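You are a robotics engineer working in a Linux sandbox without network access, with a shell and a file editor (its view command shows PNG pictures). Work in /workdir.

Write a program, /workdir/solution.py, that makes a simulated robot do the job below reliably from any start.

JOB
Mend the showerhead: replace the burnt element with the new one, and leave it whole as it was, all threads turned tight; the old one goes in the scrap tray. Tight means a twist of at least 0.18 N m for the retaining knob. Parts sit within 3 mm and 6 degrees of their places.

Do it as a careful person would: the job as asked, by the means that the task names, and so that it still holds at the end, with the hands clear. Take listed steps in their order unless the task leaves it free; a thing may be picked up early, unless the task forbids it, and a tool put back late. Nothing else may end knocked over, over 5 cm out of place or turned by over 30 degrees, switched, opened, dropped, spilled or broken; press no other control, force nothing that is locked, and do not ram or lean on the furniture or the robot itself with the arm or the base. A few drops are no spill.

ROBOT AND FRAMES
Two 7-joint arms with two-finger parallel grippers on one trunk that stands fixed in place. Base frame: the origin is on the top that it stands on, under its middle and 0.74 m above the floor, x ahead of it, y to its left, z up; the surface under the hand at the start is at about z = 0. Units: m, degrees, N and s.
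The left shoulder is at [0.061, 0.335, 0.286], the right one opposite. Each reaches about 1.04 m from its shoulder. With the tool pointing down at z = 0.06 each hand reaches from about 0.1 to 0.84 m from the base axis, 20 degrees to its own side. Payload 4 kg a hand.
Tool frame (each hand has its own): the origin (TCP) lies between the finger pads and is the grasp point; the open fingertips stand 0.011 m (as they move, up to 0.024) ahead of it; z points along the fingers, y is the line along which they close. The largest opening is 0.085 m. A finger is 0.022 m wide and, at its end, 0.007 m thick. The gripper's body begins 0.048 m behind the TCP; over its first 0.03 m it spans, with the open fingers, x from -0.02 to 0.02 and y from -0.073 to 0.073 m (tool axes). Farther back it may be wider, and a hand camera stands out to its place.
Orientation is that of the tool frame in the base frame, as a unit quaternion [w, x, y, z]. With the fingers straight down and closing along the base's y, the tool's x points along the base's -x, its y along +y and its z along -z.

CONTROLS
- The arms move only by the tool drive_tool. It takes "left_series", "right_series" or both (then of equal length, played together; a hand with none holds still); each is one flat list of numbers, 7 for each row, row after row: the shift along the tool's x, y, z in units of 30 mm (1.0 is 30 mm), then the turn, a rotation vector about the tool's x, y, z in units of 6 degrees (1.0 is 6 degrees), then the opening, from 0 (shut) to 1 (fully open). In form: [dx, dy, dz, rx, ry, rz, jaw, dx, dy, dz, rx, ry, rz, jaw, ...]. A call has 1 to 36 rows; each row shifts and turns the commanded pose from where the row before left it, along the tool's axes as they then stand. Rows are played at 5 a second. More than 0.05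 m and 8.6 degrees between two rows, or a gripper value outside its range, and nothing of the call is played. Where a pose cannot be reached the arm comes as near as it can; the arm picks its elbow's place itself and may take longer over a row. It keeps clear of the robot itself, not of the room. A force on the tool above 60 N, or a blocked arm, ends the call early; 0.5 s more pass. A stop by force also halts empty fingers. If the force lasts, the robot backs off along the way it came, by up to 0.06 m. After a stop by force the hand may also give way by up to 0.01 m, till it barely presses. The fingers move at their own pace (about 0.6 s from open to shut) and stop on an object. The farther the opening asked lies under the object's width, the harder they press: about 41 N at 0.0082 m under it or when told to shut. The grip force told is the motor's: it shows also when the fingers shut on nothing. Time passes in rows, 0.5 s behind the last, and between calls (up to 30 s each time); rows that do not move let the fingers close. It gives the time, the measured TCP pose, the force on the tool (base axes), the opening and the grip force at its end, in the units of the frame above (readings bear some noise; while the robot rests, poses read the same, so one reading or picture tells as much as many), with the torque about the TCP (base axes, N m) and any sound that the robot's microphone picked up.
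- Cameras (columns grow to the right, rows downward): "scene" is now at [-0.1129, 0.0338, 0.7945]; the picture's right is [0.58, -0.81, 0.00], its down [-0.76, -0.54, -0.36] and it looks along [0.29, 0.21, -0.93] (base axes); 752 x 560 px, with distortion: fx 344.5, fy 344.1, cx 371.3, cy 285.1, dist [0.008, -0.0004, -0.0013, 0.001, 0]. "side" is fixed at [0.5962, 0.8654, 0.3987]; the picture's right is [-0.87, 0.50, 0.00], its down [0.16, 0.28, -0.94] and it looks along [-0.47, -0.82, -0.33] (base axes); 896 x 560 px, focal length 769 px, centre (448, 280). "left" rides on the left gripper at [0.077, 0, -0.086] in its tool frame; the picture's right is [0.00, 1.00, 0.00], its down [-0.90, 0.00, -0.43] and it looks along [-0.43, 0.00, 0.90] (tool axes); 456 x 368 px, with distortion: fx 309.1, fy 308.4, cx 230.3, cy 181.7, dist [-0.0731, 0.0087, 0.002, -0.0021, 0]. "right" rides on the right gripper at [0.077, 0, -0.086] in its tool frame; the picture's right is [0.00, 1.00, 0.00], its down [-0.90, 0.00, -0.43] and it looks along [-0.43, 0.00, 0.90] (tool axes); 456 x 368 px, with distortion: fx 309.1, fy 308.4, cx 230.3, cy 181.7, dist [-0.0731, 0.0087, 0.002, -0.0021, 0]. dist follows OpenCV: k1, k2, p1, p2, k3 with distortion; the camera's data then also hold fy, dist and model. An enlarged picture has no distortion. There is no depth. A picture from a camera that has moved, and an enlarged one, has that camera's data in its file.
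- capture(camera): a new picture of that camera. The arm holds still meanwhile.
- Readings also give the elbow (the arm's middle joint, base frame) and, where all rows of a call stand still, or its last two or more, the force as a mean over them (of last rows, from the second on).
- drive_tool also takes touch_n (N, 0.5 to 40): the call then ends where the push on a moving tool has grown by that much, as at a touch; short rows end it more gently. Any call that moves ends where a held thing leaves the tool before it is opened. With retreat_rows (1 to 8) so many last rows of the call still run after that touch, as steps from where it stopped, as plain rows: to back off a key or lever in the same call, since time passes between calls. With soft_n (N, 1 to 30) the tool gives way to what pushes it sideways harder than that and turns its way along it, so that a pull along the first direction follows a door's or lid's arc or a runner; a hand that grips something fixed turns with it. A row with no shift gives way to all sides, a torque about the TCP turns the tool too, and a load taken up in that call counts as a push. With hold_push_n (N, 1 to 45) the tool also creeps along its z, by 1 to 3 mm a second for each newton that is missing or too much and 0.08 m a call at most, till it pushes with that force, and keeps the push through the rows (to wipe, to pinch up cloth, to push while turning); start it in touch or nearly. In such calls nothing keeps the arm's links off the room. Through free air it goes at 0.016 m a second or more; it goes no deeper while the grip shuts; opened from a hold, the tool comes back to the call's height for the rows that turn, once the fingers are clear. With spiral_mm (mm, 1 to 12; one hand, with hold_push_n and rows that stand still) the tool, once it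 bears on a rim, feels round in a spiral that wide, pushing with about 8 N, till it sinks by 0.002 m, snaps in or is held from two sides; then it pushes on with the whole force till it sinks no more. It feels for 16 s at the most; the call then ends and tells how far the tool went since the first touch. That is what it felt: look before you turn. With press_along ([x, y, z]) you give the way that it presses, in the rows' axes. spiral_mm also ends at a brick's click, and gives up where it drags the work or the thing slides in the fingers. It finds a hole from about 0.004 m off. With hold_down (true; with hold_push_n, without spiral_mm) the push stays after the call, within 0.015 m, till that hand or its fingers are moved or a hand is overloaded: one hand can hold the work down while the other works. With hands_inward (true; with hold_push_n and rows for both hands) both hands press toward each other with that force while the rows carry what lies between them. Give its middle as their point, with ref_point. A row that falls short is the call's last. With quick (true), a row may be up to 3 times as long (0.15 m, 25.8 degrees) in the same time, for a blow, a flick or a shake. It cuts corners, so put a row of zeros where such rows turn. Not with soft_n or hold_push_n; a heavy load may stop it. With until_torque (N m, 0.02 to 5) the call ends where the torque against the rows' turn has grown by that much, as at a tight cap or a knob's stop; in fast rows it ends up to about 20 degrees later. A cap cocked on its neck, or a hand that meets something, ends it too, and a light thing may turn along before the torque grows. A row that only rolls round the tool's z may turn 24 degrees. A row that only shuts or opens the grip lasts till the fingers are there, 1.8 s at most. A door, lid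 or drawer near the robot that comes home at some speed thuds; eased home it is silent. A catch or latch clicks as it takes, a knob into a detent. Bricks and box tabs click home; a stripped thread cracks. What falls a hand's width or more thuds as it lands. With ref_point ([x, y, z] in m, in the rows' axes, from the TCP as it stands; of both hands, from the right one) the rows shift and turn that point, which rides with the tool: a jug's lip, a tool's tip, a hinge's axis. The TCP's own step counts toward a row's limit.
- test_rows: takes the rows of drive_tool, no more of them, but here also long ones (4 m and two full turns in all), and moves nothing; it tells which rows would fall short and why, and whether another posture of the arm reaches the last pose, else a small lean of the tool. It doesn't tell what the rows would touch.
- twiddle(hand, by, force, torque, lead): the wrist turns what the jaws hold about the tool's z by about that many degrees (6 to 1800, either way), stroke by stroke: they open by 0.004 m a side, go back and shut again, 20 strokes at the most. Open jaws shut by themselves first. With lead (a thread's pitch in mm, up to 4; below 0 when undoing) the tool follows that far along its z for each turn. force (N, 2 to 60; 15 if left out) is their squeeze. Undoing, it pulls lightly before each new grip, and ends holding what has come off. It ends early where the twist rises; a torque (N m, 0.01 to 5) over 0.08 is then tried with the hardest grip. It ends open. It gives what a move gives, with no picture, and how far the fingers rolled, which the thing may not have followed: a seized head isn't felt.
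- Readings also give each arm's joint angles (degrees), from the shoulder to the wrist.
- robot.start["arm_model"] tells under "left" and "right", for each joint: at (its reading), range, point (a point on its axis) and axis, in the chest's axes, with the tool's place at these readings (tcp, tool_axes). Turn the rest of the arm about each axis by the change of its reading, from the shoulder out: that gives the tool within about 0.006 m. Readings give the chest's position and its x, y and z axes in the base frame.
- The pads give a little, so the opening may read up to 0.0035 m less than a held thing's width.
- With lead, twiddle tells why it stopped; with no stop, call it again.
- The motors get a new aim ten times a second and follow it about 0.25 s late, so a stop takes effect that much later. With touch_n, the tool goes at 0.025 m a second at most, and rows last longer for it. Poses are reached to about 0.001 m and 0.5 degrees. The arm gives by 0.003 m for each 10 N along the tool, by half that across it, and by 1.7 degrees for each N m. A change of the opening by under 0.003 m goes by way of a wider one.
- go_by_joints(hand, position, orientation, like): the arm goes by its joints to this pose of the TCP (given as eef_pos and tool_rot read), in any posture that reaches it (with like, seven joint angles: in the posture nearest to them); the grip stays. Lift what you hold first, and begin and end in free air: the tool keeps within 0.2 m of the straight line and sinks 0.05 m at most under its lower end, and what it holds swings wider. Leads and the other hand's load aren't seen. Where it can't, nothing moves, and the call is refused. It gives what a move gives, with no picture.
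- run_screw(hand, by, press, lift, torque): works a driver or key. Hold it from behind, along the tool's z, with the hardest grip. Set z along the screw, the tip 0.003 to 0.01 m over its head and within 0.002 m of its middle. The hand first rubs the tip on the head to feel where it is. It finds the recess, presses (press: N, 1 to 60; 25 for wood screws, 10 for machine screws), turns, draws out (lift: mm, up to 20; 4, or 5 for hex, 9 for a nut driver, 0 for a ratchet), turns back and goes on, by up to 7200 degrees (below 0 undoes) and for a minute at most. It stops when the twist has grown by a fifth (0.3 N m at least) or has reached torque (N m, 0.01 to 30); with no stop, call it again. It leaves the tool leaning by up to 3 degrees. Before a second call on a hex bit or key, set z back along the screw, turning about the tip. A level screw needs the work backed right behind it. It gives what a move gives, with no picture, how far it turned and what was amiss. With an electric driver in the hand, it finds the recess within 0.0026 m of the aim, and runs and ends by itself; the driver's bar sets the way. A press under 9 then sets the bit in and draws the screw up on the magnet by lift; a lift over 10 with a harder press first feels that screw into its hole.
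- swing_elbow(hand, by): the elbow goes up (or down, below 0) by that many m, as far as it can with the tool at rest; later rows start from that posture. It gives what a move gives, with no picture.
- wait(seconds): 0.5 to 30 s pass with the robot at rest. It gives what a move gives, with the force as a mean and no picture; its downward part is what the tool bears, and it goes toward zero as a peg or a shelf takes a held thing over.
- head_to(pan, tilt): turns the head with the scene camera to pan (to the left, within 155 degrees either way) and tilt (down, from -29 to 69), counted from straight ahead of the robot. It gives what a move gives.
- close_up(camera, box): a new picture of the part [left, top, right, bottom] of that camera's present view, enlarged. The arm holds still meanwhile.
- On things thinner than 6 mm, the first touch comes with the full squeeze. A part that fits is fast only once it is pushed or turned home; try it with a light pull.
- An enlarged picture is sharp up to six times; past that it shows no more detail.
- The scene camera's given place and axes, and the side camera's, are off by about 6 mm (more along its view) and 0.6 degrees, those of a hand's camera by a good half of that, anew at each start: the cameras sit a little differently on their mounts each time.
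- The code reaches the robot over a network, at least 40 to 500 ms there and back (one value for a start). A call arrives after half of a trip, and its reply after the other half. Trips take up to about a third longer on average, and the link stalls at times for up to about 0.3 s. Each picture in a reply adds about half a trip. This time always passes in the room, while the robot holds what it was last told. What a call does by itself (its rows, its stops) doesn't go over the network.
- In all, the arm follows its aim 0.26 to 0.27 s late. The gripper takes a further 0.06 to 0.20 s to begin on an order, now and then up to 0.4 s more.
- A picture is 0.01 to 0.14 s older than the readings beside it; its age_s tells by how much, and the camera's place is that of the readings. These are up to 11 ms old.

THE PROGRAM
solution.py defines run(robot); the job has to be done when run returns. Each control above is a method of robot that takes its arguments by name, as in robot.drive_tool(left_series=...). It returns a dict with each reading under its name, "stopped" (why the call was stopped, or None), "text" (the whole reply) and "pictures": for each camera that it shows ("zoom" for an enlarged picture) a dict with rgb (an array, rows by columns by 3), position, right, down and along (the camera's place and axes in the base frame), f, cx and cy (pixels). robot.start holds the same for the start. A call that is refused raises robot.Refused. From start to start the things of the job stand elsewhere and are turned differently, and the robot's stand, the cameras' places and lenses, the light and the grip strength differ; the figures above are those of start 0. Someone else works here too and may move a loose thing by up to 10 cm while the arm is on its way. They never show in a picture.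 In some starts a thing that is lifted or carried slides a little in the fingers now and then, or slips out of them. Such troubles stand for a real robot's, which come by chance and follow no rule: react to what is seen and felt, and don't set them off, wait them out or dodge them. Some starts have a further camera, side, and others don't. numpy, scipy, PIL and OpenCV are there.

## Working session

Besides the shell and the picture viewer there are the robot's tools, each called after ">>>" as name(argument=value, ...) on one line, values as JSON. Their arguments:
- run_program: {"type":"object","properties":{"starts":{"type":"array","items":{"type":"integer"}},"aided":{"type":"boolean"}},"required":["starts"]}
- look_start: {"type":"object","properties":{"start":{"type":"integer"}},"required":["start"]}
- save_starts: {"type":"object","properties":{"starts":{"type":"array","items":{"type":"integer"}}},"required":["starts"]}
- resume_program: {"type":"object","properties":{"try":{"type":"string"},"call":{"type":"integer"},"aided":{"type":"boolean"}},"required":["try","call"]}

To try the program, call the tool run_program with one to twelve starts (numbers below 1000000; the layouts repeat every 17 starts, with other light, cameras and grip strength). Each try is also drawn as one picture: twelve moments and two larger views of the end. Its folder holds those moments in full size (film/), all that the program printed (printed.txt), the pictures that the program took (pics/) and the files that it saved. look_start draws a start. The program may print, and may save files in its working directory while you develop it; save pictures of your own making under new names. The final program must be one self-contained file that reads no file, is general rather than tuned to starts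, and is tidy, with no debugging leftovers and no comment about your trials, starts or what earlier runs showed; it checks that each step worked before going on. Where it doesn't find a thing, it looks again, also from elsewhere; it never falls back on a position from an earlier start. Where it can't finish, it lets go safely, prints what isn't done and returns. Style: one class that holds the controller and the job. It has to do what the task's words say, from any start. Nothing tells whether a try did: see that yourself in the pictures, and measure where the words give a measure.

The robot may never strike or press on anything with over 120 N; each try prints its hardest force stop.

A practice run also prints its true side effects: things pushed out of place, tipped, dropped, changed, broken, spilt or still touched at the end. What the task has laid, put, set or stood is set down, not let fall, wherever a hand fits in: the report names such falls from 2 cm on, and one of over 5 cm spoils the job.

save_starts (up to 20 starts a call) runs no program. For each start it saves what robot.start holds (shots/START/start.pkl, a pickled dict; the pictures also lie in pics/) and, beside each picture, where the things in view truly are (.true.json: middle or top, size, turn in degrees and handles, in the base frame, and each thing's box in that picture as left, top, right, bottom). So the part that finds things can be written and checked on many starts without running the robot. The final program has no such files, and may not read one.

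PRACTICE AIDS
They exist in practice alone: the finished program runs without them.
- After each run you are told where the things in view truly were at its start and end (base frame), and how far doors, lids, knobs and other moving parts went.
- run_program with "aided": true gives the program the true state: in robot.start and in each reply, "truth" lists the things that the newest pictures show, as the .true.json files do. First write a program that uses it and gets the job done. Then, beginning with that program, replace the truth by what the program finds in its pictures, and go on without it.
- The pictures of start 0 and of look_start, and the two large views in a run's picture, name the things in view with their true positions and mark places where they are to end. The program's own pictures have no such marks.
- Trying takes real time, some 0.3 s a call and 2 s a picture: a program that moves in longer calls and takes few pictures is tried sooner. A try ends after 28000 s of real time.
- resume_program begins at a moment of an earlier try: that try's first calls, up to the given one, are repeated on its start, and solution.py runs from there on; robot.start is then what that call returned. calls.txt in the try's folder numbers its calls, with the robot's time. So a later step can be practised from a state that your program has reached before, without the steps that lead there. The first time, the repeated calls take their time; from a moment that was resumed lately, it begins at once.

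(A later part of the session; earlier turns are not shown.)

```bash
cd /workdir && cat src/a_head.py src/b_arm.py
```

```text
"""Mend the showerhead: swap its burnt element for the new one and build it up again.

One hand (the worker) takes the parts off the rod, sets them on free places of the
table and puts them back. The other hand (the holder) steadies the showerhead by its
pipe while the knob is turned and while the burnt element is pulled.

A pose is [x, y, z, yaw, tilt]: the TCP, the turn about the vertical (180 puts the
hand's camera on the side away from the robot; it is never wrapped) and the lean about
the line along which the fingers close. Lengths are in m, angles in degrees.
"""
import copy
import itertools
from functools import partial
from types import SimpleNamespace

import cv2
import numpy as np
from scipy import ndimage, optimize
from scipy.spatial.distance import cdist

HANDS = ("left", "right")
OTHER = {"left": "right", "right": "left"}
SIDE = {"left": 1.0, "right": -1.0}
UP = np.array([0.0, 0.0, 1.0])
FULL_OPENING = 0.085
MAX_ROWS = 36
TRAVEL_HEIGHT = 0.15          # fingertips and loads pass over the showerhead at this height
HOVER_HEIGHT = 0.20           # the TCP waits and looks over the rod at this height
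ELBOW_CHOICES = (0.0, 0.10, -0.10, 0.20)      # how far the elbow may be put to the outer side
GRASP_TILTS = (0.0, 15.0, -15.0, 30.0, -30.0, 40.0, -40.0)
TRAY_TILTS = (0.0, 10.0, -10.0, 20.0, -20.0)
TURNING_TILTS = (50.0, -40.0, 60.0, -30.0)    # from these the hand can make a quarter turn
TILT_RANGE = (-48.0, 68.0)
LOWEST_GRIP = 0.028           # the fingertips clear the table with the TCP at this height
HIGH_GRIP = 0.043             # and at this one the rim of a tray
LOOK_HEIGHT = 0.13            # of the TCP, for a close look at a fallen part
MOST_TILT = 10.0              # a part that leans more in the fingers is set down and taken anew
MOST_SLIDE = 0.015            # how far a part can slide down in the fingers and still be held
FINGER_ROOM = 0.015           # how much wider than a part the fingers open
TRIES = 5                     # for each step of the job
SHOULDER_ROOM = 0.086         # a hand that goes up or down keeps this far from the other arm's column
TIP_AHEAD = 0.0235            # from the TCP to the fingertips
FINGER_WIDTH = 0.022

# Balls (x, y, z, radius) that cover a hand, in its tool frame, and the camera post.
HAND_BALLS = np.array([
    [0, 0.023, 0.008, 0.015], [0, -0.023, 0.008, 0.015],
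    [0, 0.034, -0.024, 0.022], [0, -0.034, -0.024, 0.022],
    [0, 0.040, -0.058, 0.026], [0, -0.040, -0.058, 0.026],
    [0, 0, -0.088, 0.042], [0, 0, -0.130, 0.044], [-0.034, 0, -0.102, 0.030],
    [0.050, 0, -0.112, 0.022], [0.085, 0, -0.097, 0.027],
    [0.052, 0.024, -0.160, 0.026], [0.052, -0.024, -0.160, 0.026],
    [0, 0, -0.180, 0.046], [0, 0, -0.240, 0.046]])
POST_BALLS = np.array(
    [[0, 0, 0.025, 0.055], [0.030, 0, 0.080, 0.042], [-0.030, 0, 0.080, 0.042]]
    + [[-0.26 * (z - 0.09), 0, z, 0.032] for z in np.arange(0.13, 0.80, 0.05)])

# Poses (x, y, z, turn, tilt) from which the left hand looks at the table; the right one mirrors them.
SURVEYS = (
    ((0.40, 0.36, 0.38, 0.0, 12.0), (0.38, 0.11, 0.38, 0.0, 15.0), (0.25, 0.12, 0.38, 0.0, 12.0)),
    ((0.30, 0.62, 0.36, 70.0, 10.0), (0.33, 0.40, 0.36, -30.0, 0.0), (0.30, 0.20, 0.36, 30.0, 0.0),
     (0.22, 0.00, 0.36, -50.0, 10.0), (0.14, 0.10, 0.36, -80.0, 0.0)))

# The map of the table: its corner, cell size and cells, and the heights that it tells apart.
MAP_CORNER = np.array([-0.10, -0.60])
MAP_CELL = 0.005
MAP_SHAPE = (170, 260)
MAP_LEVELS = np.array([0.012, 0.025, 0.04, 0.055, 0.07, 0.09, 0.11, 0.135, 0.16, 0.19, 0.225, 0.27])
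OPEN_LEVELS = np.array([0.0, 0.012, 0.025, 0.04, 0.055])
CLUTTER_HEIGHT = 0.07
TRAY_HEIGHT = 0.024
TRAY_FLOOR = 0.004
LEAFLET_FROM = 0.36
LEAFLET_SLOPE = 1.4
LEAFLET_HEIGHT = 0.27

# The showerhead's pipe and thread.
PIPE_HEIGHT = 0.022
PIPE_END = 0.127
PIPE_GRIP = (0.085, 0.030)    # the holder's TCP: distance from the rod, height
PIPE_APPROACH = 0.13
PIPE_WIDTH = 0.024
PIPE_OPENING = 0.051
HOLDER_WAY = 0.28             # this far from the rod, the holder is low over the table
MOST_SHIFT = 0.036            # how far the showerhead may be slid from where it was found, to make room
ROD_TOP = 0.128
THREAD_START = 0.1235         # the height of the knob's foot where the thread takes
SEAT_TOLERANCE = 0.003
KNOB_TOLERANCE = 0.0055       # the knob's ribs blur its height in a picture
PITCH = 0.00125
MOST_TURNS = 11.0
ROLL_STEP = 12.0
THREAD_TURN = 32.0            # the thread takes within this turn
THREAD_SEARCHES = ((0.0016, 5), (0.003, 8))      # radius and number of the places tried round the rod's middle
ROD_SEARCH = 0.002 * np.array([[0, 0], [0, 0], [1, 0], [-1, 0], [0, 1], [0, -1]])      # the same for the other parts
SEATING_TORQUE = 0.22
LAST_TURN = 12.0              # the knob is tightened by three such turns
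TIGHT_TORQUE = 0.22

COVERS = ("rose", "strainer", "chamber")      # what lies between the knob and the element, from the top

# The parts. radius, height: outline; seat: height of the foot on the showerhead;
# grip: TCP above the foot; width: between the pads; ledge: what the fingertips stay above.
PARTS = {
    "knob": SimpleNamespace(radius=0.016, height=0.018, seat=0.116, grip=0.027, width=0.032, ledge=0.0),
    "rose": SimpleNamespace(radius=0.055, height=0.050, seat=0.066, grip=0.063, width=0.032, ledge=0.038),
    "strainer": SimpleNamespace(radius=0.043, height=0.016, seat=0.082, grip=0.029, width=0.022, ledge=0.004),
    "chamber": SimpleNamespace(radius=0.024, height=0.052, seat=0.030, grip=0.058, width=0.048, ledge=0.0),
    "burnt element": SimpleNamespace(radius=0.016, height=0.044, seat=0.030, grip=0.054, width=0.032, ledge=0.0),
    "new element": SimpleNamespace(radius=0.016, height=0.044, seat=0.030, grip=0.054, width=0.032, ledge=0.0),
}

# Colours, counted from that of the table: the logs of red and of blue over green, their tolerance,
# and the least and the most of the log of green.
COLOURS = {
    "table": (0.0, 0.0, 0.09, -0.65, 1.0), "nearly table": (0.0, 0.0, 0.16, -0.9, 1.0),
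    "blue": (-0.24, 0.28, 0.22, -1.2, 1.0),
    "pale": (0.22, -0.12, 0.14, -0.45, 2.0), "grey": (0.17, -0.06, 0.11, -0.8, 0.6),
    "dark": (0.3, -0.12, 0.25, -3.0, -0.2),
    "red": (1.02, -0.2, 0.26, -2.0, 1.0), "yellow": (0.43, -1.25, 0.28, -2.0, 1.0)}
GOOD_FIT = 0.5                # for a thing at its expected place
ROD_FIT = 0.58                # for a part on the rod, where the others have edges like its own
SURE_FIT = 0.66               # for a thing found anywhere
FALLEN_FIT = 0.55             # for the contour of a part that may lie in any way
CAMERA_DOUBT = [-0.012, -0.006, 0.0, 0.006, 0.012]      # how far off in height things may seem before calibration
HELD_LEANS = (0.0, -3.0, 3.0, -7.0, 7.0, -12.0, 12.0, -18.0, 18.0)      # the knob is too low to show a lean
TILT_DOUBT = 0.05             # a held part counts as tipped only if that fits this much better

# What the things look like. sections: (z, radius, z, radius) of the solid pieces, from the foot up;
# rings: (z, radius) of the edges; face: (z, inner and outer radius) of a top face of the given colour.
SHAPES = {
    "knob": SimpleNamespace(
        sections=[(0.0, 0.0158, 0.015, 0.0158)], rings=[(0.0, 0.0158), (0.015, 0.0158), (0.018, 0.0119)],
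        face=(0.018, 0.002, 0.011), colour="blue"),
    "rose": SimpleNamespace(
        sections=[(0.0, 0.055, 0.033, 0.0537), (0.038, 0.016, 0.050, 0.016)],
        rings=[(0.0, 0.055), (0.033, 0.0537), (0.050, 0.016), (0.050, 0.0048)],
        face=(0.038, 0.027, 0.043), colour="pale", dots=(0.038, np.array([0.023, 0.031, 0.039, 0.046]))),
    "strainer": SimpleNamespace(
        sections=[(0.0, 0.043, 0.004, 0.043), (0.004, 0.011, 0.016, 0.011)],
        rings=[(0.004, 0.043), (0.016, 0.011), (0.016, 0.0052)], face=(0.004, 0.016, 0.040), colour="grey"),
    "chamber": SimpleNamespace(
        sections=[(0.0, 0.024, 0.052, 0.024)], rings=[(0.0, 0.024), (0.052, 0.024), (0.052, 0.0058)],
        face=(0.052, 0.010, 0.020), colour="blue"),
    "burnt element": SimpleNamespace(
        sections=[(0.0, 0.016, 0.044, 0.016)], rings=[(0.0, 0.016), (0.044, 0.016), (0.044, 0.005)],
        face=(0.044, 0.008, 0.013), colour="dark"),
    "new element": SimpleNamespace(
        sections=[(0.0, 0.016, 0.005, 0.016), (0.005, 0.015, 0.030, 0.015), (0.030, 0.016, 0.044, 0.016)],
        rings=[(0.0, 0.016), (0.030, 0.016), (0.044, 0.016), (0.044, 0.005)],
        face=(0.044, 0.008, 0.013), colour="pale"),
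    "body": SimpleNamespace(
        sections=[(0.0, 0.055, 0.030, 0.055), (0.030, 0.004, 0.1265, 0.004)],
        rings=[(0.066, 0.055), (0.066, 0.050), (0.128, 0.003)], face=(0.066, 0.0515, 0.0535), colour="pale"),
    "pipe": SimpleNamespace(
        sections=[(0.055, 0.012, 0.099, 0.012), (0.099, 0.015, 0.115, 0.015)],
        rings=[(0.099, 0.015), (0.115, 0.015)]),
}

# The parts that can topple, with the edges (z, radius) that tell their ends apart.
END_MARKS = {"knob": [(0.0, 0.0045), (0.018, 0.0119)], "chamber": [(0.0, 0.0208), (0.052, 0.0058)],
             "burnt element": [(0.044, 0.005)], "new element": [(0.005, 0.016), (0.007, 0.016), (0.009, 0.016)]}


class Mender:
    """The controller of both arms and the job that they do."""

    def __init__(self, robot):
        self.robot = robot
        self.state = dict(robot.start)
        self.arms = {hand: self.read_arm_model(hand) for hand in HANDS}
        self.aim, self.sent = {}, {}
        for hand in HANDS:
            self.adopt_reading(hand, near_yaw=0.0)
        self.jaw = {hand: 1.0 for hand in HANDS}
        self.held = {hand: None for hand in HANDS}
        self.lenses = {hand: self.read_lens(hand) for hand in HANDS}
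        self.mount = {}               # correction of each calibrated hand camera
        self.table_colour = {}
        self.ground = np.zeros(MAP_SHAPE)
        self.open_at = np.zeros((len(OPEN_LEVELS), *MAP_SHAPE), bool)
        self.covered, self.in_tray = np.zeros((2, *MAP_SHAPE), bool)
        self.loose = {}               # where the parts stand that are off the showerhead
        self.fallen = {}              # the axes of the parts that have to be seen upright again
        self.lost = None              # the hand that a part has left, and the part's name
        self.stack = ["burnt element", "chamber", "strainer", "rose", "knob"]
        self.parked_yaw = {}
        self.rod = self.pipe = self.tray = None
        self.found_at = None          # where the rod was before the hands came near it
        self.worker = self.rod_yaw = None
        self.hold = None              # the plan by which the pipe is being held

    # ------------------------------------------------------------------ geometry

    @staticmethod
    def turn(vector):
        """The rotation matrix of a rotation vector (radians)."""
        return cv2.Rodrigues(np.asarray(vector, float))[0]

    @staticmethod
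    def turn_vector(matrix):
        return cv2.Rodrigues(np.ascontiguousarray(matrix))[0].ravel()

    @staticmethod
    def heading(angle):
        return np.array([np.cos(np.radians(angle)), np.sin(np.radians(angle))])

    @staticmethod
    def bearing(vector):
        return np.degrees(np.arctan2(vector[1], vector[0]))

    @staticmethod
    def wrap(angle):
        return (angle + 180.0) % 360.0 - 180.0

    def tool_axes(self, pose):
        yaw, tilt = np.radians(pose[3:])
        return self.turn([0, 0, yaw]) @ np.diag([-1.0, 1.0, -1.0]) @ self.turn([0, tilt, 0])

    @staticmethod
    def raised(pose, height):
        return np.array([pose[0], pose[1], height, pose[3], pose[4]])

    @staticmethod
    def line(start, end, step=0.045, turn=8.0):
        """The poses of the rows that lead from start to end."""
        change = np.asarray(end, float) - start
        count = max(np.linalg.norm(change[:3]) / step, np.hypot(*change[3:]) / turn)
        count = int(np.ceil(count - 1e-6))
        return [start + change * (k + 1) / count for k in range(count)]

    # ----------------------------------------------------------------- arm model

    def read_arm_model(self, hand):
        model = self.robot.start["arm_model"][hand]
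        chest = np.array(self.robot.start["chest position"])
        axes = np.array(model["axis"])
        points = np.array(model["point"]) + chest
        return SimpleNamespace(
            at=np.radians(model["at"]), range=np.radians(model["range"]), points=points,
            axes=axes / np.linalg.norm(axes, axis=1, keepdims=True), base=points[0, :2],
            tcp=np.array(model["tcp"]) + chest, tool=np.array(model["tool_axes"]).T)

    def joints(self, hand):
        return np.radians(self.state[hand + "_joint angles"])

    def chain(self, hand, joints):
        """Points and axes of the joints, the TCP and the tool's axes."""
        arm = self.arms[hand]
        rotation, shift = np.eye(3), np.zeros(3)
        points, axes = np.empty((7, 3)), np.empty((7, 3))
        for k in range(7):
            points[k] = rotation @ arm.points[k] + shift
            axes[k] = rotation @ arm.axes[k]
            step = self.turn(axes[k] * (joints[k] - arm.at[k]))
            rotation, shift = step @ rotation, step @ (shift - points[k]) + points[k]
        return points, axes, rotation @ arm.tcp + shift, rotation @ arm.tool

    @staticmethod
    def outward(hand, points):
        """The level direction from the line of shoulder and wrist to the outer side of an arm."""
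        side = SIDE[hand] * np.cross(UP, points[5] - points[1])
        return side / np.linalg.norm(side)

    def elbow_offset(self, hand, joints):
        points = self.chain(hand, joints)[0]
        return self.outward(hand, points) @ (points[3] - points[1])

    def solve(self, hand, joints, pose, elbow_out=None):
        """The joints at a pose, reached with the least motion, as the arm does it; else None.

        With elbow_out, the elbow is put that far to the outer side of the arm.
        """
        wanted = self.tool_axes(pose)
        for _ in range(5 if elbow_out is None else 25):
            points, axes, tcp, tool = self.chain(hand, joints)
            error = np.r_[pose[:3] - tcp, self.turn_vector(wanted @ tool.T)]
            jacobian = np.vstack([np.cross(axes, tcp - points).T, axes.T])
            if elbow_out is not None:
                outward = self.outward(hand, points)
                error = np.r_[error, elbow_out - outward @ (points[3] - points[1])]
                lever = np.cross(axes, points[3] - points) @ outward * (np.arange(7) < 3)
                jacobian = np.vstack([jacobian, lever])
            if np.abs(error).max() < 1e-3:
                low, high = self.arms[hand].range.T
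                margin = np.radians([4, 4, 4, 2, 4, 4, 6])
                bent = joints[3] > np.radians(18)
                return joints if bent and np.all((joints > low + margin) & (joints < high - margin)) else None
            damped = jacobian @ jacobian.T + 1e-5 * np.eye(len(error))
            joints = joints + np.clip(jacobian.T @ np.linalg.solve(damped, error), -0.3, 0.3)
        return None

    def trace(self, hand, joints, poses):
        """The joints at each of the poses, or None if one of them is out of reach."""
        postures = []
        for pose in poses:
            joints = self.solve(hand, joints, pose)
            if joints is None:
                return None
            postures.append(joints)
        return postures

    @staticmethod
    def rest_pose(hand):
        return np.array([0.34, 0.56 * SIDE[hand], 0.30, 180.0 + 40.0 * SIDE[hand], 0.0])

    def facing_out(self, hand, place):
        """The yaw at which the wrist is in the middle of its range."""
        return 180.0 + self.bearing(np.asarray(place[:2]) - self.arms[hand].base)

    def posture(self, hand, pose, elbow_out=0.0):
        """The joints at a pose with the elbow up, or that far to the outer side; else None."""
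        yaw = self.facing_out(hand, pose)
        joints = np.radians([SIDE[hand] * (180.0 - yaw), 25.0, 0.0, 95.0, 0.0, 60.0, SIDE[hand] * (yaw - pose[3])])
        for out in np.linspace(0.0, elbow_out, 1 + int(np.ceil(abs(elbow_out) / 0.05))):
            joints = None if joints is None else self.solve(hand, joints, pose, out)
        return joints

    def balls(self, hand, joints):
        """Balls that cover an arm: its column (4), upper arm (7), forearm (6), hand and load (1)."""
        points, _, tcp, tool = self.chain(hand, joints)
        column = [[*points[0, :2], z, 0.05] for z in (0.04, 0.10, 0.16, 0.22)]
        upper = np.c_[np.linspace(points[1], points[3], 7), [0.068, 0.062, 0.055, 0.048, 0.048, 0.055, 0.062]]
        fore = np.c_[np.linspace(points[3], points[5], 7)[1:], [0.05, 0.045, 0.042, 0.042, 0.048, 0.055]]
        tool_balls = np.c_[tcp + HAND_BALLS[:, :3] @ tool.T, HAND_BALLS[:, 3]]
        load = [*(tcp + 0.02 * tool[:, 2]), PARTS[self.held[hand].name].radius if self.held[hand] else 0.0]
        return np.vstack([column, upper, fore, tool_balls, load])

    @staticmethod
    def gap(first, second):
        return (cdist(first[:, :3], second[:, :3]) - first[:, 3:] - second[:, 3]).min()

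    def robot_gap(self, balls, other):
        """How far an arm keeps from its own column, the camera post and the other arm."""
        return min(self.gap(balls[16:], balls[:8]), self.gap(balls[4:], POST_BALLS), self.gap(balls[4:], other))

    # ------------------------------------------------------------ map of the table

    @staticmethod
    def map_points():
        cells = np.stack(np.indices(MAP_SHAPE), axis=-1)
        return MAP_CORNER + MAP_CELL * cells

    @staticmethod
    def map_cells(points):
        cells = np.rint((np.asarray(points)[..., :2] - MAP_CORNER) / MAP_CELL).astype(int)
        cells = np.clip(cells, 0, np.array(MAP_SHAPE) - 1)
        return cells[..., 0], cells[..., 1]

    @staticmethod
    def depth(cells):
        """For each of these cells, the distance from their edge."""
        return ndimage.distance_transform_edt(cells) * MAP_CELL

    def showerhead_distance(self, length=PIPE_END):
        """For each cell, the distance from the rod and from a line of this length along the pipe."""
        offset = self.map_points() - self.rod
        along = np.clip(offset @ self.heading(self.pipe), 0.0, length)
        from_pipe = np.linalg.norm(offset - along[..., None] * self.heading(self.pipe), axis=-1)
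        return np.linalg.norm(offset, axis=-1), from_pipe

    def heights(self, without=()):
        """How high things stand on the table, apart from those named."""
        heights = self.ground.copy()
        if "clutter" in without:
            heights[(heights <= CLUTTER_HEIGHT) & ~self.in_tray] = 0.0
        if self.rod is not None and "showerhead" not in without:
            from_rod, from_pipe = self.showerhead_distance()
            for inside, height in ((from_pipe < 0.016, 0.04), (from_rod < 0.057, 0.11), (from_rod < 0.018, 0.135)):
                heights[inside] = np.maximum(heights[inside], height)
        for name, place in self.loose.items():
            if name not in without:
                inside = np.linalg.norm(self.map_points() - place[:2], axis=-1) < PARTS[name].radius + 0.002
                heights[inside] = np.maximum(heights[inside], PARTS[name].height)
        return heights

    def room(self, without=()):
        """For each level and cell, the distance to the nearest thing that reaches up to that level."""
        heights = self.heights(without)
        below = np.r_[0.0, MAP_LEVELS[:-1]]
        fields = [cv2.distanceTransform((heights <= level).astype(np.uint8), cv2.DIST_L2, 5) for level in below]
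        return np.minimum(np.array(fields), 1000.0) * MAP_CELL

    def room_gap(self, room, balls):
        rows, columns = self.map_cells(balls)
        above = np.maximum(balls[:, 2] - MAP_LEVELS[:, None], 0.0)
        return (np.hypot(room[:, rows, columns], above) - balls[:, 3]).min()

    # -------------------------------------------------------------------- motion

    def call(self, control, **arguments):
        reply = getattr(self.robot, control)(**arguments)
        self.state.update(reply)
        return reply

    def measured(self, hand):
        """The TCP and the tool's axes as they read."""
        w, *vector = self.state[hand + "_tool_rot"]
        length = np.linalg.norm(vector)
        axes = self.turn(np.array(vector) * 2.0 * np.arctan2(length, w) / max(length, 1e-9))
        return np.array(self.state[hand + "_eef_pos"]), axes

    def adopt_reading(self, hand, near_yaw):
        tcp, axes = self.measured(hand)
        yaw = near_yaw + self.wrap(self.bearing(axes[:, 1]) - 90.0 - near_yaw)
        tilt = np.degrees(np.arctan2(axes[2, 0], -axes[2, 2]))
        self.aim[hand] = np.r_[tcp, yaw, tilt]
        self.sent[hand] = (tcp, axes)

    def series(self, hand, poses, jaws):
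        """The rows for drive_tool that lead through the poses."""
        tcp, axes = self.sent[hand]
        rows = []
        for pose, jaw in zip(poses, jaws):
            next_axes = self.tool_axes(pose)
            turn = np.degrees(self.turn_vector(axes.T @ next_axes))
            rows += [*(axes.T @ (pose[:3] - tcp) / 0.03), *(turn / 6.0), jaw]
            tcp, axes = pose[:3], next_axes
        return [round(float(value), 6) for value in rows]

    def drive(self, hand, poses, jaws=None, **options):
        """Play the poses. Tell whether a touch or torque that was asked for ended them early."""
        jaws = [self.jaw[hand]] * len(poses) if jaws is None else jaws
        for first in range(0, len(poses), MAX_ROWS):
            some, some_jaws = poses[first:first + MAX_ROWS], jaws[first:first + MAX_ROWS]
            start = self.aim[hand]
            reply = self.call("drive_tool", **{hand + "_series": self.series(hand, some, some_jaws)}, **options)
            self.jaw[hand] = some_jaws[-1]
            short = "out of reach" in reply["text"]
            if not reply["stopped"] and not short:
                self.aim[hand] = np.array(some[-1])
                self.sent[hand] = (self.aim[hand][:3].copy(), self.tool_axes(some[-1]))
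                continue
            asked = not short and "asked" in reply["stopped"]
            if asked and "touch_n" in options and self.adopt_touch(hand, start, some[-1]):
                return True
            joints_turn = [self.wrap(pose[3] - self.bearing(self.measured(hand)[1][:, 1]) + 90.0) for pose in some]
            self.adopt_reading(hand, near_yaw=some[int(np.argmin(np.abs(joints_turn)))][3])
            if not asked:
                raise RuntimeError(f"the {hand} arm was stopped: {reply['stopped'] or 'out of reach'}")
            return True
        return False

    def adopt_touch(self, hand, start, end):
        """After a touch, the commanded pose lies on the line of the rows, as far as the tool got."""
        length = np.linalg.norm(end[:3] - start[:3])
        if length < 1e-4:
            return False
        share = (self.measured(hand)[0] - start[:3]) @ (end[:3] - start[:3]) / length ** 2
        self.aim[hand] = start + (end - start) * share
        self.sent[hand] = (self.aim[hand][:3].copy(), self.tool_axes(self.aim[hand]))
        return True

    def move(self, hand, pose, step=0.045, still=0, **options):
        return self.drive(hand, self.line(self.aim[hand], pose, step) + [np.array(pose)] * still, **options)

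    def move_to_height(self, hand, height, step=0.045, still=0, **options):
        return self.move(hand, self.raised(self.aim[hand], height), step, still, **options)

    def ease_down(self, hand, pose):
        """Come down to a pose in free air, at the end in short rows, and learn how far the hand has drifted."""
        above = self.raised(pose, pose[2] + 0.012)
        self.drive(hand, self.line(self.aim[hand], above, step=0.03) + self.line(above, pose, step=0.002))
        self.sent[hand] = (self.measured(hand)[0], self.sent[hand][1])

    def set_jaw(self, hand, opening):
        self.drive(hand, [self.aim[hand]] * 2, [min(opening / FULL_OPENING, 1.0)] * 2)
        return self.state[hand + "_width"]

    def mean_force(self, hand):
        return np.array(self.state.get(hand + "_mean force") or self.state[hand + "_force"])

    def go_by_joints(self, hand, pose, joints):
        yaw, tilt = np.radians(pose[3:]) / 2.0 + [0.0, np.pi / 2.0]
        orientation = [np.cos(yaw) * np.cos(tilt), -np.sin(yaw) * np.sin(tilt),
                       np.cos(yaw) * np.sin(tilt), np.sin(yaw) * np.cos(tilt)]
        try:
            reply = self.call("go_by_joints", hand=hand, position=pose[:3].tolist(),
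                              orientation=[float(value) for value in orientation], like=np.degrees(joints).tolist())
        except self.robot.Refused:
            return False
        self.adopt_reading(hand, near_yaw=pose[3])
        if reply["stopped"] or np.linalg.norm(self.aim[hand][:3] - pose[:3]) > 0.01:
            raise RuntimeError(f"the {hand} arm was stopped on its way: {reply['stopped']}")
        self.aim[hand] = np.array(pose)
        self.sent[hand] = (pose[:3].copy(), self.tool_axes(pose))
        return True
```

```bash
cd /workdir && cat src/c_plan.py src/h_job.py
```

```text
    # ------------------------------------------------------------------ planning

    def other_arm(self, hand):
        return self.balls(OTHER[hand], self.joints(OTHER[hand]))

    def travel_height(self, hand):
        held = self.held[hand]
        return TRAVEL_HEIGHT + (PARTS[held.name].grip + 0.005 if held else TIP_AHEAD)

    def is_clear(self, hand, postures, other, room=None):
        covers = [self.balls(hand, posture) for posture in postures]
        return (all(self.robot_gap(balls, other) > 0.003 for balls in covers)
                and (room is None or all(self.room_gap(room, balls[11:-1]) > 0.003 for balls in covers)))

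    def is_relaxed(self, hand, joints):
        """Whether the elbow is about upward and the upper arm not twisted far."""
        return abs(self.elbow_offset(hand, joints)) < 0.17 and abs(joints[2]) < np.radians(95.0)

    def in_reach(self, hand, poses):
        """Ask the robot whether the arm gets through these poses."""
        some = poses[::-(len(poses) // MAX_ROWS + 1)][::-1]
        rows = self.series(hand, some, [self.jaw[hand]] * len(some))
        return "fall short" not in self.robot.test_rows(**{hand + "_series": rows})["text"]

    def route(self, hand, goal, onward):
        """The poses of a way up, over the table and down to the goal from which the hand can go onward; else None."""
        start, base, top = self.aim[hand], self.arms[hand].base, self.travel_height(hand)
        room, other = self.room(), self.other_arm(hand)
        above_start, above_goal = self.raised(start, max(start[2], top)), self.raised(goal, max(goal[2], top))
        if np.linalg.norm(goal[:2] - start[:2]) < 0.02 and np.abs(goal[3:] - start[3:]).max() < 1.0:
            above_start, above_goal = (self.raised(pose, max(start[2], goal[2])) for pose in (start, goal))
            room = None
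        middle = (above_start + above_goal) / 2.0
        wide = np.r_[base + 0.38 * self.heading(self.bearing(middle[:2] - base)), middle[2:]]
        for detour in ([], [wide], [middle + [0.08, 0.0, 0.04, 0.0, 0.0]]):
            corners = [above_start, *detour, above_goal]
            rise, sink = self.line(start, above_start), self.line(above_goal, goal)
            level = sum((self.line(a, b) for a, b in zip(corners, corners[1:])), [])
            if level:
                rise, level = rise + rise[-1:], level + (level[-1:] if sink else [])
            poses = rise + level + sink
            whole_way = poses + self.line(goal, onward)
            postures = self.trace(hand, self.joints(hand), whole_way)
            if postures == [] or (
                    postures and self.is_relaxed(hand, postures[-1]) and self.is_clear(hand, postures, other)
                    and self.is_clear(hand, postures[len(rise):len(rise) + len(level)], other, room)
                    and self.in_reach(hand, whole_way)):
                return poses
        return None

    def travel_by_joints(self, hand, goal, onward, elbows):
        """Go to the goal from high above, with the elbow at the first of the given offsets that suits."""
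        top = self.travel_height(hand) + 0.06
        above_goal, other = self.raised(goal, max(goal[2], top)), self.other_arm(hand)
        down = self.line(above_goal, goal)
        whole_way = [above_goal, *down, *self.line(goal, onward)]
        for elbow_out in elbows:
            joints = self.posture(hand, above_goal, elbow_out)
            postures = None if joints is None else self.trace(hand, joints, whole_way)
            if postures and self.is_clear(hand, postures, other):
                start = self.aim[hand]
                stretched = self.trace(hand, self.joints(hand), self.line(start, self.raised(start, top))) is None
                self.move_to_height(hand, max(start[2], self.travel_height(hand) if stretched else top))
                if self.go_by_joints(hand, above_goal, joints):
                    self.drive(hand, down + [goal])
                    return True
        return False

    def try_travel(self, hand, goal, onward):
        """Go to the goal, in a posture from which the hand can go on to the pose onward. Tell if there was a way."""
        poses = self.route(hand, goal, onward)
        if poses is None:
            return self.travel_by_joints(hand, goal, onward, ELBOW_CHOICES)
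        self.drive(hand, poses + poses[-1:])
        return True

    def travel(self, hand, goal, onward=None):
        if not self.try_travel(hand, goal, goal if onward is None else onward):
            raise RuntimeError(f"the {hand} hand has no free way to {np.round(goal[:2], 2)}")

    def go_to_rest(self, hand):
        rest = self.rest_pose(hand)
        if np.linalg.norm(self.aim[hand] - rest) > 0.01 and not self.travel_by_joints(hand, rest, rest, [0.0]):
            self.travel(hand, rest)

    def best_pose(self, hand, choices, room):
        """Of pairs of a cost and a pose, the cheapest that the hand can get down to, with room to spare; else None."""
        other = self.balls(OTHER[hand], self.posture(OTHER[hand], self.rest_pose(OTHER[hand])))
        fixed = np.vstack([other, POST_BALLS, self.balls(hand, self.joints(hand))[:5]])
        ranked = []
        for cost, pose in choices:
            axes = self.tool_axes(pose)
            balls = np.c_[pose[:3] + HAND_BALLS[:, :3] @ axes.T, HAND_BALLS[:, 3]]
            reach = np.linalg.norm(pose[:3] - 0.3095 * axes[:, 2] - self.arms[hand].points[1])
            beside = np.linalg.norm(balls[2:, :2] - self.arms[OTHER[hand]].base, axis=1) - balls[2:, 3]
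            gap = min(self.room_gap(room, balls), self.gap(balls, fixed) - 0.006, beside.min() - SHOULDER_ROOM)
            if 0.255 < reach < 0.72 and gap > 0.0 and (balls[2:, 2] - balls[2:, 3]).min() > 0.004:
                ranked.append((cost + 60.0 * max(0.025 - gap, 0.0), len(ranked), pose))
        for cost, _, pose in sorted(ranked)[:15]:
            high = self.raised(pose, max(pose[2], TRAVEL_HEIGHT + 0.07))
            for elbow_out in ELBOW_CHOICES:
                joints = self.posture(hand, high, elbow_out)
                postures = None if joints is None else self.trace(hand, joints, [high] + self.line(high, pose))
                if postures and self.is_clear(hand, postures, other):
                    return cost, pose
        return None

    def pose_choices(self, hand, place, height, like=None, tilts=(0.0,)):
        """Poses over a place with their costs: best is a relaxed wrist, or a yaw like the given one."""
        middle = self.facing_out(hand, place)
        like = middle + 20.0 * SIDE[hand] if like is None else like
        return [(abs(yaw - like) / 90.0 + abs(tilt) / 15.0, np.array([*place[:2], height, yaw, tilt]))
                for yaw in like + 15.0 * np.arange(-24, 25) if abs(yaw - middle) < 168.0 for tilt in tilts]

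    def over_rod(self, hand, like=None):
        """The pose in which a hand hovers over the rod and can go on down to the element; else None."""
        lowest = PARTS["burnt element"].seat + PARTS["burnt element"].grip
        found = self.best_pose(hand, self.pose_choices(hand, self.rod, lowest, like), self.room(["showerhead"]))
        return None if found is None else self.raised(found[1], HOVER_HEIGHT)

    def pipe_pose(self, lean, back=0.0):
        pose = np.array([*(self.rod + PIPE_GRIP[0] * self.heading(self.pipe)), PIPE_GRIP[1], self.pipe + 180.0, -lean])
        pose[:3] -= back * self.tool_axes(pose)[:, 2]
        return pose

    def roll_sweep(self, hand, joints, pose, room, other):
        """For each yaw that the worker can take over the rod: its balls when hovering, at knob and at element."""
        heights = [HOVER_HEIGHT] + [PARTS[name].seat + PARTS[name].grip for name in ("knob", "burnt element")]
        middle = self.facing_out(hand, pose)
        sweep = {}
        for way in (1, -1):
            turned = joints
            for steps in itertools.count(0 if way > 0 else 1):
                yaw = pose[3] + way * steps * ROLL_STEP
                postures = self.trace(hand, turned, [np.array([*self.rod, z, yaw, 0.0]) for z in heights])
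                if postures is None or abs(yaw - middle) > 190.0:
                    break
                turned = postures[0]
                covers = [self.balls(hand, posture) for posture in postures]
                if self.robot_gap(covers[0], other) < 0.003:
                    break
                sweep[way * steps] = (yaw, covers, [self.room_gap(room, balls[17:-1]) for balls in covers])
        return [sweep[key] for key in sorted(sweep)]

    def plan_hold(self, worker, joints, pose):
        """How the other hand best holds the pipe while the worker, hovering in this posture, works at the rod."""
        holder = OTHER[worker]
        room, solid_room = self.room(["showerhead"]), self.room(["showerhead", "clutter"])
        resting = self.posture(holder, self.rest_pose(holder))
        sweep = self.roll_sweep(worker, joints, pose, room, self.balls(holder, resting))
        if not sweep:
            return None
        yaws = np.array([yaw for yaw, _, _ in sweep])
        plans = []
        for elbow_out, lean in itertools.product((0.0, 0.10, 0.17, 0.22, 0.26), (36.0, 30.0, 25.0)):
            near = self.pipe_pose(lean, PIPE_APPROACH)
            high = self.raised(near, TRAVEL_HEIGHT + TIP_AHEAD + 0.06)
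            entry = self.posture(holder, high, elbow_out)
            inward = None if entry is None else self.trace(
                holder, entry, self.line(high, near) + self.line(near, self.pipe_pose(lean)))
            if inward is None:
                continue
            way_in = [self.balls(holder, posture) for posture in [*np.linspace(resting, entry, 8), *inward]]
            if any(self.robot_gap(balls, POST_BALLS) < 0.003 or self.room_gap(solid_room, balls[11:-1]) < -0.012
                   for balls in way_in):
                continue
            table_gap = min(self.room_gap(room, balls[11:-1]) for balls in way_in)
            holding, way_in = way_in[-1], np.vstack(way_in)
            gaps = np.array([[min(self.robot_gap(balls, other), free + 0.01)
                              for balls, other, free in zip(covers, (way_in, holding, holding), frees)]
                             for _, covers, frees in sweep])
            runs, count = ndimage.label(gaps[:, 1] > 0.008)
            for run in range(1, count + 1):
                inside = np.flatnonzero(runs == run)
                waiting = np.minimum(gaps[inside].min(axis=1), 0.03) - 2e-5 * np.abs(yaws[inside] - pose[3])
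                wait = inside[np.argmax(waiting)]
                while len(inside) > 21 or (len(inside) > 13 and gaps[inside[[0, -1]], 1].min() < 0.016):
                    ends = inside[[0, -1]]
                    worth = np.minimum(gaps[ends, 1], 0.04) - 1e-5 * np.abs(yaws[ends] - yaws[wait]) + (ends == wait)
                    inside = inside[1:] if worth[0] < worth[1] else inside[:-1]
                stroke = yaws[inside[-1]] - yaws[inside[0]]
                if stroke >= 60.0 and waiting.max() > 0.004:
                    score = (min(stroke, 200.0) / 100.0 + 40.0 * waiting.max() + 60.0 * min(table_gap, 0.012)
                             + 20.0 * min(gaps[inside, 1].min(), 0.025) - 1.5 * elbow_out)
                    plans.append(SimpleNamespace(score=score, holder=holder, elbow_out=elbow_out, lean=lean,
                                                 wait_yaw=yaws[wait], stroke=(yaws[inside[0]], yaws[inside[-1]])))
        return max(plans, key=lambda plan: plan.score, default=None)

    def hold_merit(self, worker):
        """How well the hands could work together with this one at the rod; minus infinity if not at all."""
        hover = self.over_rod(worker)
        joints = None if hover is None else self.posture(worker, hover)
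        plan = None if joints is None else self.plan_hold(worker, joints, hover)
        return plan.score if plan else -np.inf

    def room_merit(self, rod, loose):
        """The same for the better worker, if the rod and the loose parts stood at these places."""
        imagined = copy.copy(self)
        imagined.rod, imagined.loose = rod, loose
        return max(map(imagined.hold_merit, HANDS))

    # ------------------------------------------------------------------- the job

    def choose_worker(self):
        """The worker is the hand that leaves the other the most room and best reaches the parts and the tray."""
        merits = {}
        for hand in HANDS:
            if self.over_rod(hand) is not None:
                errands = [self.reach_tray(hand)] + [self.reach_for(hand, name, [0.0]) for name in self.loose]
                effort = sum(0.1 * found[0] if found else 0.6 for found in errands)
                merits[hand] = max(self.hold_merit(hand), -10.0) - effort
        if not merits:
            raise RuntimeError("neither hand can get at the showerhead")
        self.worker, self.rod_yaw = max(merits, key=merits.get), None

    def unscrew_knob(self):
        hand = self.worker
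        if "knob" in self.stack:
            foot = self.grasp_knob(self.hold_pipe())
            low, high = self.hold.stroke
            while True:
                foot, _ = self.turn_knob(foot, high)
                if foot[2] > PARTS["knob"].seat + 0.005 and self.lift_knob():
                    break
                if foot[2] > ROD_TOP + 0.002:
                    raise RuntimeError("the knob does not come off")
                self.regrip_knob(foot, low)
            self.stack.remove("knob")
            self.release_pipe()
        if self.held[hand]:
            self.park(hand, taker=hand)

    def take_off(self, name):
        hand = self.worker
        if name in self.stack:
            self.view_showerhead()
            self.grasp(hand, name, self.seat(name))
            self.lift(hand, ROD_TOP + 0.008)
            self.stack.remove(name)
        if self.held[hand]:
            self.park(hand, taker=hand)

    def pull_element(self):
        hand, name = self.worker, "burnt element"
        if name in self.stack:
            self.hold_pipe()
            self.grasp(hand, name, self.seat(name))
            self.move_to_height(hand, self.aim[hand][2] + 0.012, step=0.002)
            self.lift(hand, ROD_TOP + 0.008)
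            self.stack.remove(name)
            self.release_pipe()

    def scrap_element(self):
        name = "burnt element"
        self.pull_element()
        if self.is_scrapped(name):
            return
        for _ in range(4):
            for hand in (self.worker, OTHER[self.worker]):
                found = self.reach_tray(hand)
                if found:
                    break
            else:
                raise RuntimeError("neither hand can get at the scrap tray")
            self.fetch(hand, name)
            pose = found[1]
            self.travel(hand, self.raised(pose, self.hover_height(hand)), pose)
            tray = self.find_scrap_tray(self.capture(hand))
            if tray is None or self.depth(tray)[self.map_cells(pose)] < 0.03:
                self.tray = self.search_for(hand, "scrap tray", self.find_scrap_tray)
                self.in_tray |= self.tray
                self.update_ground()
                continue
            if self.set_down(hand, np.r_[pose[:2], TRAY_FLOOR], *pose[3:]):
                self.move_to_height(hand, HOVER_HEIGHT, step=0.03, still=1)
                if not self.shows_scrap(self.capture(hand)):
                    self.lost = (hand, name)
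                    raise RuntimeError("the burnt element is not to be seen in the scrap tray")
                return
        raise RuntimeError("the burnt element could not be set down in the scrap tray")

    def slide_onto_rod(self, name):
        """Lower the held part over the rod. If it comes to rest on the rod's tip, try again, also beside its middle."""
        hand = self.worker
        for aside in ROD_SEARCH:
            self.view_showerhead()
            self.fit_held(hand)
            pose = self.carrying_pose(hand, self.seat(name, self.rod + aside), self.rod_yaw)
            if self.lower(hand, pose, ROD_TOP + 0.018 - PARTS[name].seat) < MOST_SLIDE:
                return
            self.lift(hand, ROD_TOP + 0.018)
        raise RuntimeError(f"the {name} did not go onto the rod")

    def push_home(self):
        """Press the held element into its catch."""
        self.move_to_height(self.worker, self.aim[self.worker][2] - 0.012, step=0.002, touch_n=20.0)

    def put_on(self, name):
        if name not in self.stack:
            self.fetch(self.worker, name)
            self.slide_onto_rod(name)
            self.stack.append(name)
            if name == "new element":
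                self.push_home()
            self.let_go(self.worker)
        self.check_seat(name)

    def check_seat(self, name):
        """See that the part sits in its place. If it is too high, an element is pressed again and a cover taken off."""
        hand, foot = self.worker, self.find_on_rod(name)
        if foot is None:
            self.stack.remove(name)
            self.lost = (hand, name)
            raise RuntimeError(f"the {name} is not to be seen on the rod")
        if foot[2] - PARTS[name].seat < (KNOB_TOLERANCE if name == "knob" else SEAT_TOLERANCE):
            return
        if name == "new element":
            self.grasp(hand, name, foot)
            self.push_home()
        elif name in COVERS:
            self.grasp(hand, name, foot)
            self.lift(hand, ROD_TOP + 0.018)
            self.stack.remove(name)
        raise RuntimeError(f"the {name} does not sit in its place")

    def screw_knob(self):
        hand = self.worker
        if "knob" not in self.stack:
            self.fetch(hand, "knob")
        view = self.hold_pipe()
        if "knob" in self.stack:
            foot = self.grasp_knob(view)
        else:
            self.start_thread()
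            self.stack.append("knob")
            foot = np.r_[self.rod, THREAD_START]
        low, high = self.hold.stroke
        turned, tight = 0.0, False
        while not tight:
            if turned > MOST_TURNS * 360.0:
                raise RuntimeError("the knob does not become tight")
            foot[2] = max(foot[2], PARTS["knob"].seat)
            self.regrip_knob(foot, high)
            foot, stopped = self.turn_knob(foot, low, until_torque=SEATING_TORQUE)
            tight = stopped and self.tighten_knob(foot)
            turned += max(high - self.aim[hand][3], 3.0 * LAST_TURN)
        self.let_go(hand)
        self.release_pipe()
        self.check_seat("knob")

    def rise(self, hand):
        """Take a hand up to where it hovers. If the other arm is in its way, it steps aside."""
        height = max(self.aim[hand][2], self.hover_height(hand))
        risen = self.attempt(partial(self.move_to_height, hand, height, step=0.01))
        if not risen and "out of reach" in self.state["text"]:
            away = self.heading(self.bearing(self.aim[hand][:2] - self.arms[OTHER[hand]].base))
            self.move(hand, self.aim[hand] + np.r_[0.03 * away, 0.0, 0.0, 0.0], step=0.01)
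            self.move_to_height(hand, height, step=0.01)

    def recover(self):
        """Get the hands into free air. What is on the rod stays there."""
        for hand in HANDS:
            held = self.held[hand]
            if held and (held.name in self.stack or not self.holds(hand, held.width)):
                self.let_go(hand)
                if held.name not in self.stack:
                    self.lost = (hand, held.name)
        if self.hold:
            hand = OTHER[self.hold.holder]
            if not self.held[hand]:
                self.set_jaw(hand, PARTS["knob"].width + FINGER_ROOM)
            self.move_to_height(hand, max(self.aim[hand][2], ROD_TOP + 0.012 + PARTS["knob"].grip), step=0.008)
            self.release_pipe()
        for hand in HANDS:
            self.rise(hand)

    def withdraw(self):
        """Set down what is still held, and take both hands away."""
        for hand in HANDS:
            if self.held[hand]:
                self.park(hand, taker=hand)
        for hand in HANDS:
            self.go_to_rest(hand)

    def steps(self):
        return [("find the showerhead, the new element and the scrap tray", self.survey),
                ("unscrew the knob", self.unscrew_knob),
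                *((f"take off the {name}", partial(self.take_off, name)) for name in COVERS),
                ("move the burnt element to the scrap tray", self.scrap_element),
                *((f"put on the {name}", partial(self.put_on, name)) for name in ("new element", *COVERS[::-1])),
                ("screw the knob tight", self.screw_knob)]

    @staticmethod
    def attempt(action):
        """Do something; if it goes wrong, say why and tell False."""
        try:
            action()
            return True
        except Exception as trouble:
            print(f"Trouble: {trouble}.")
            return False

    def get_ready(self):
        if self.worker is None and self.tray is not None:
            self.choose_worker()
        if self.lost:
            self.find_lost()
        for name in list(self.fallen):
            self.stand_up(name)

    def do_step(self, action):
        for _ in range(TRIES):
            if self.attempt(self.get_ready) and self.attempt(action):
                return True
            self.attempt(self.recover)
        return False

    def mend(self):
        steps = self.steps()
        while steps and self.do_step(steps[0][1]):
            steps.pop(0)
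        self.attempt(self.withdraw)
        print("Not done: " + "; ".join(words for words, _ in steps) + "." if steps else "The showerhead is mended.")


def run(robot):
    Mender(robot).mend()
```

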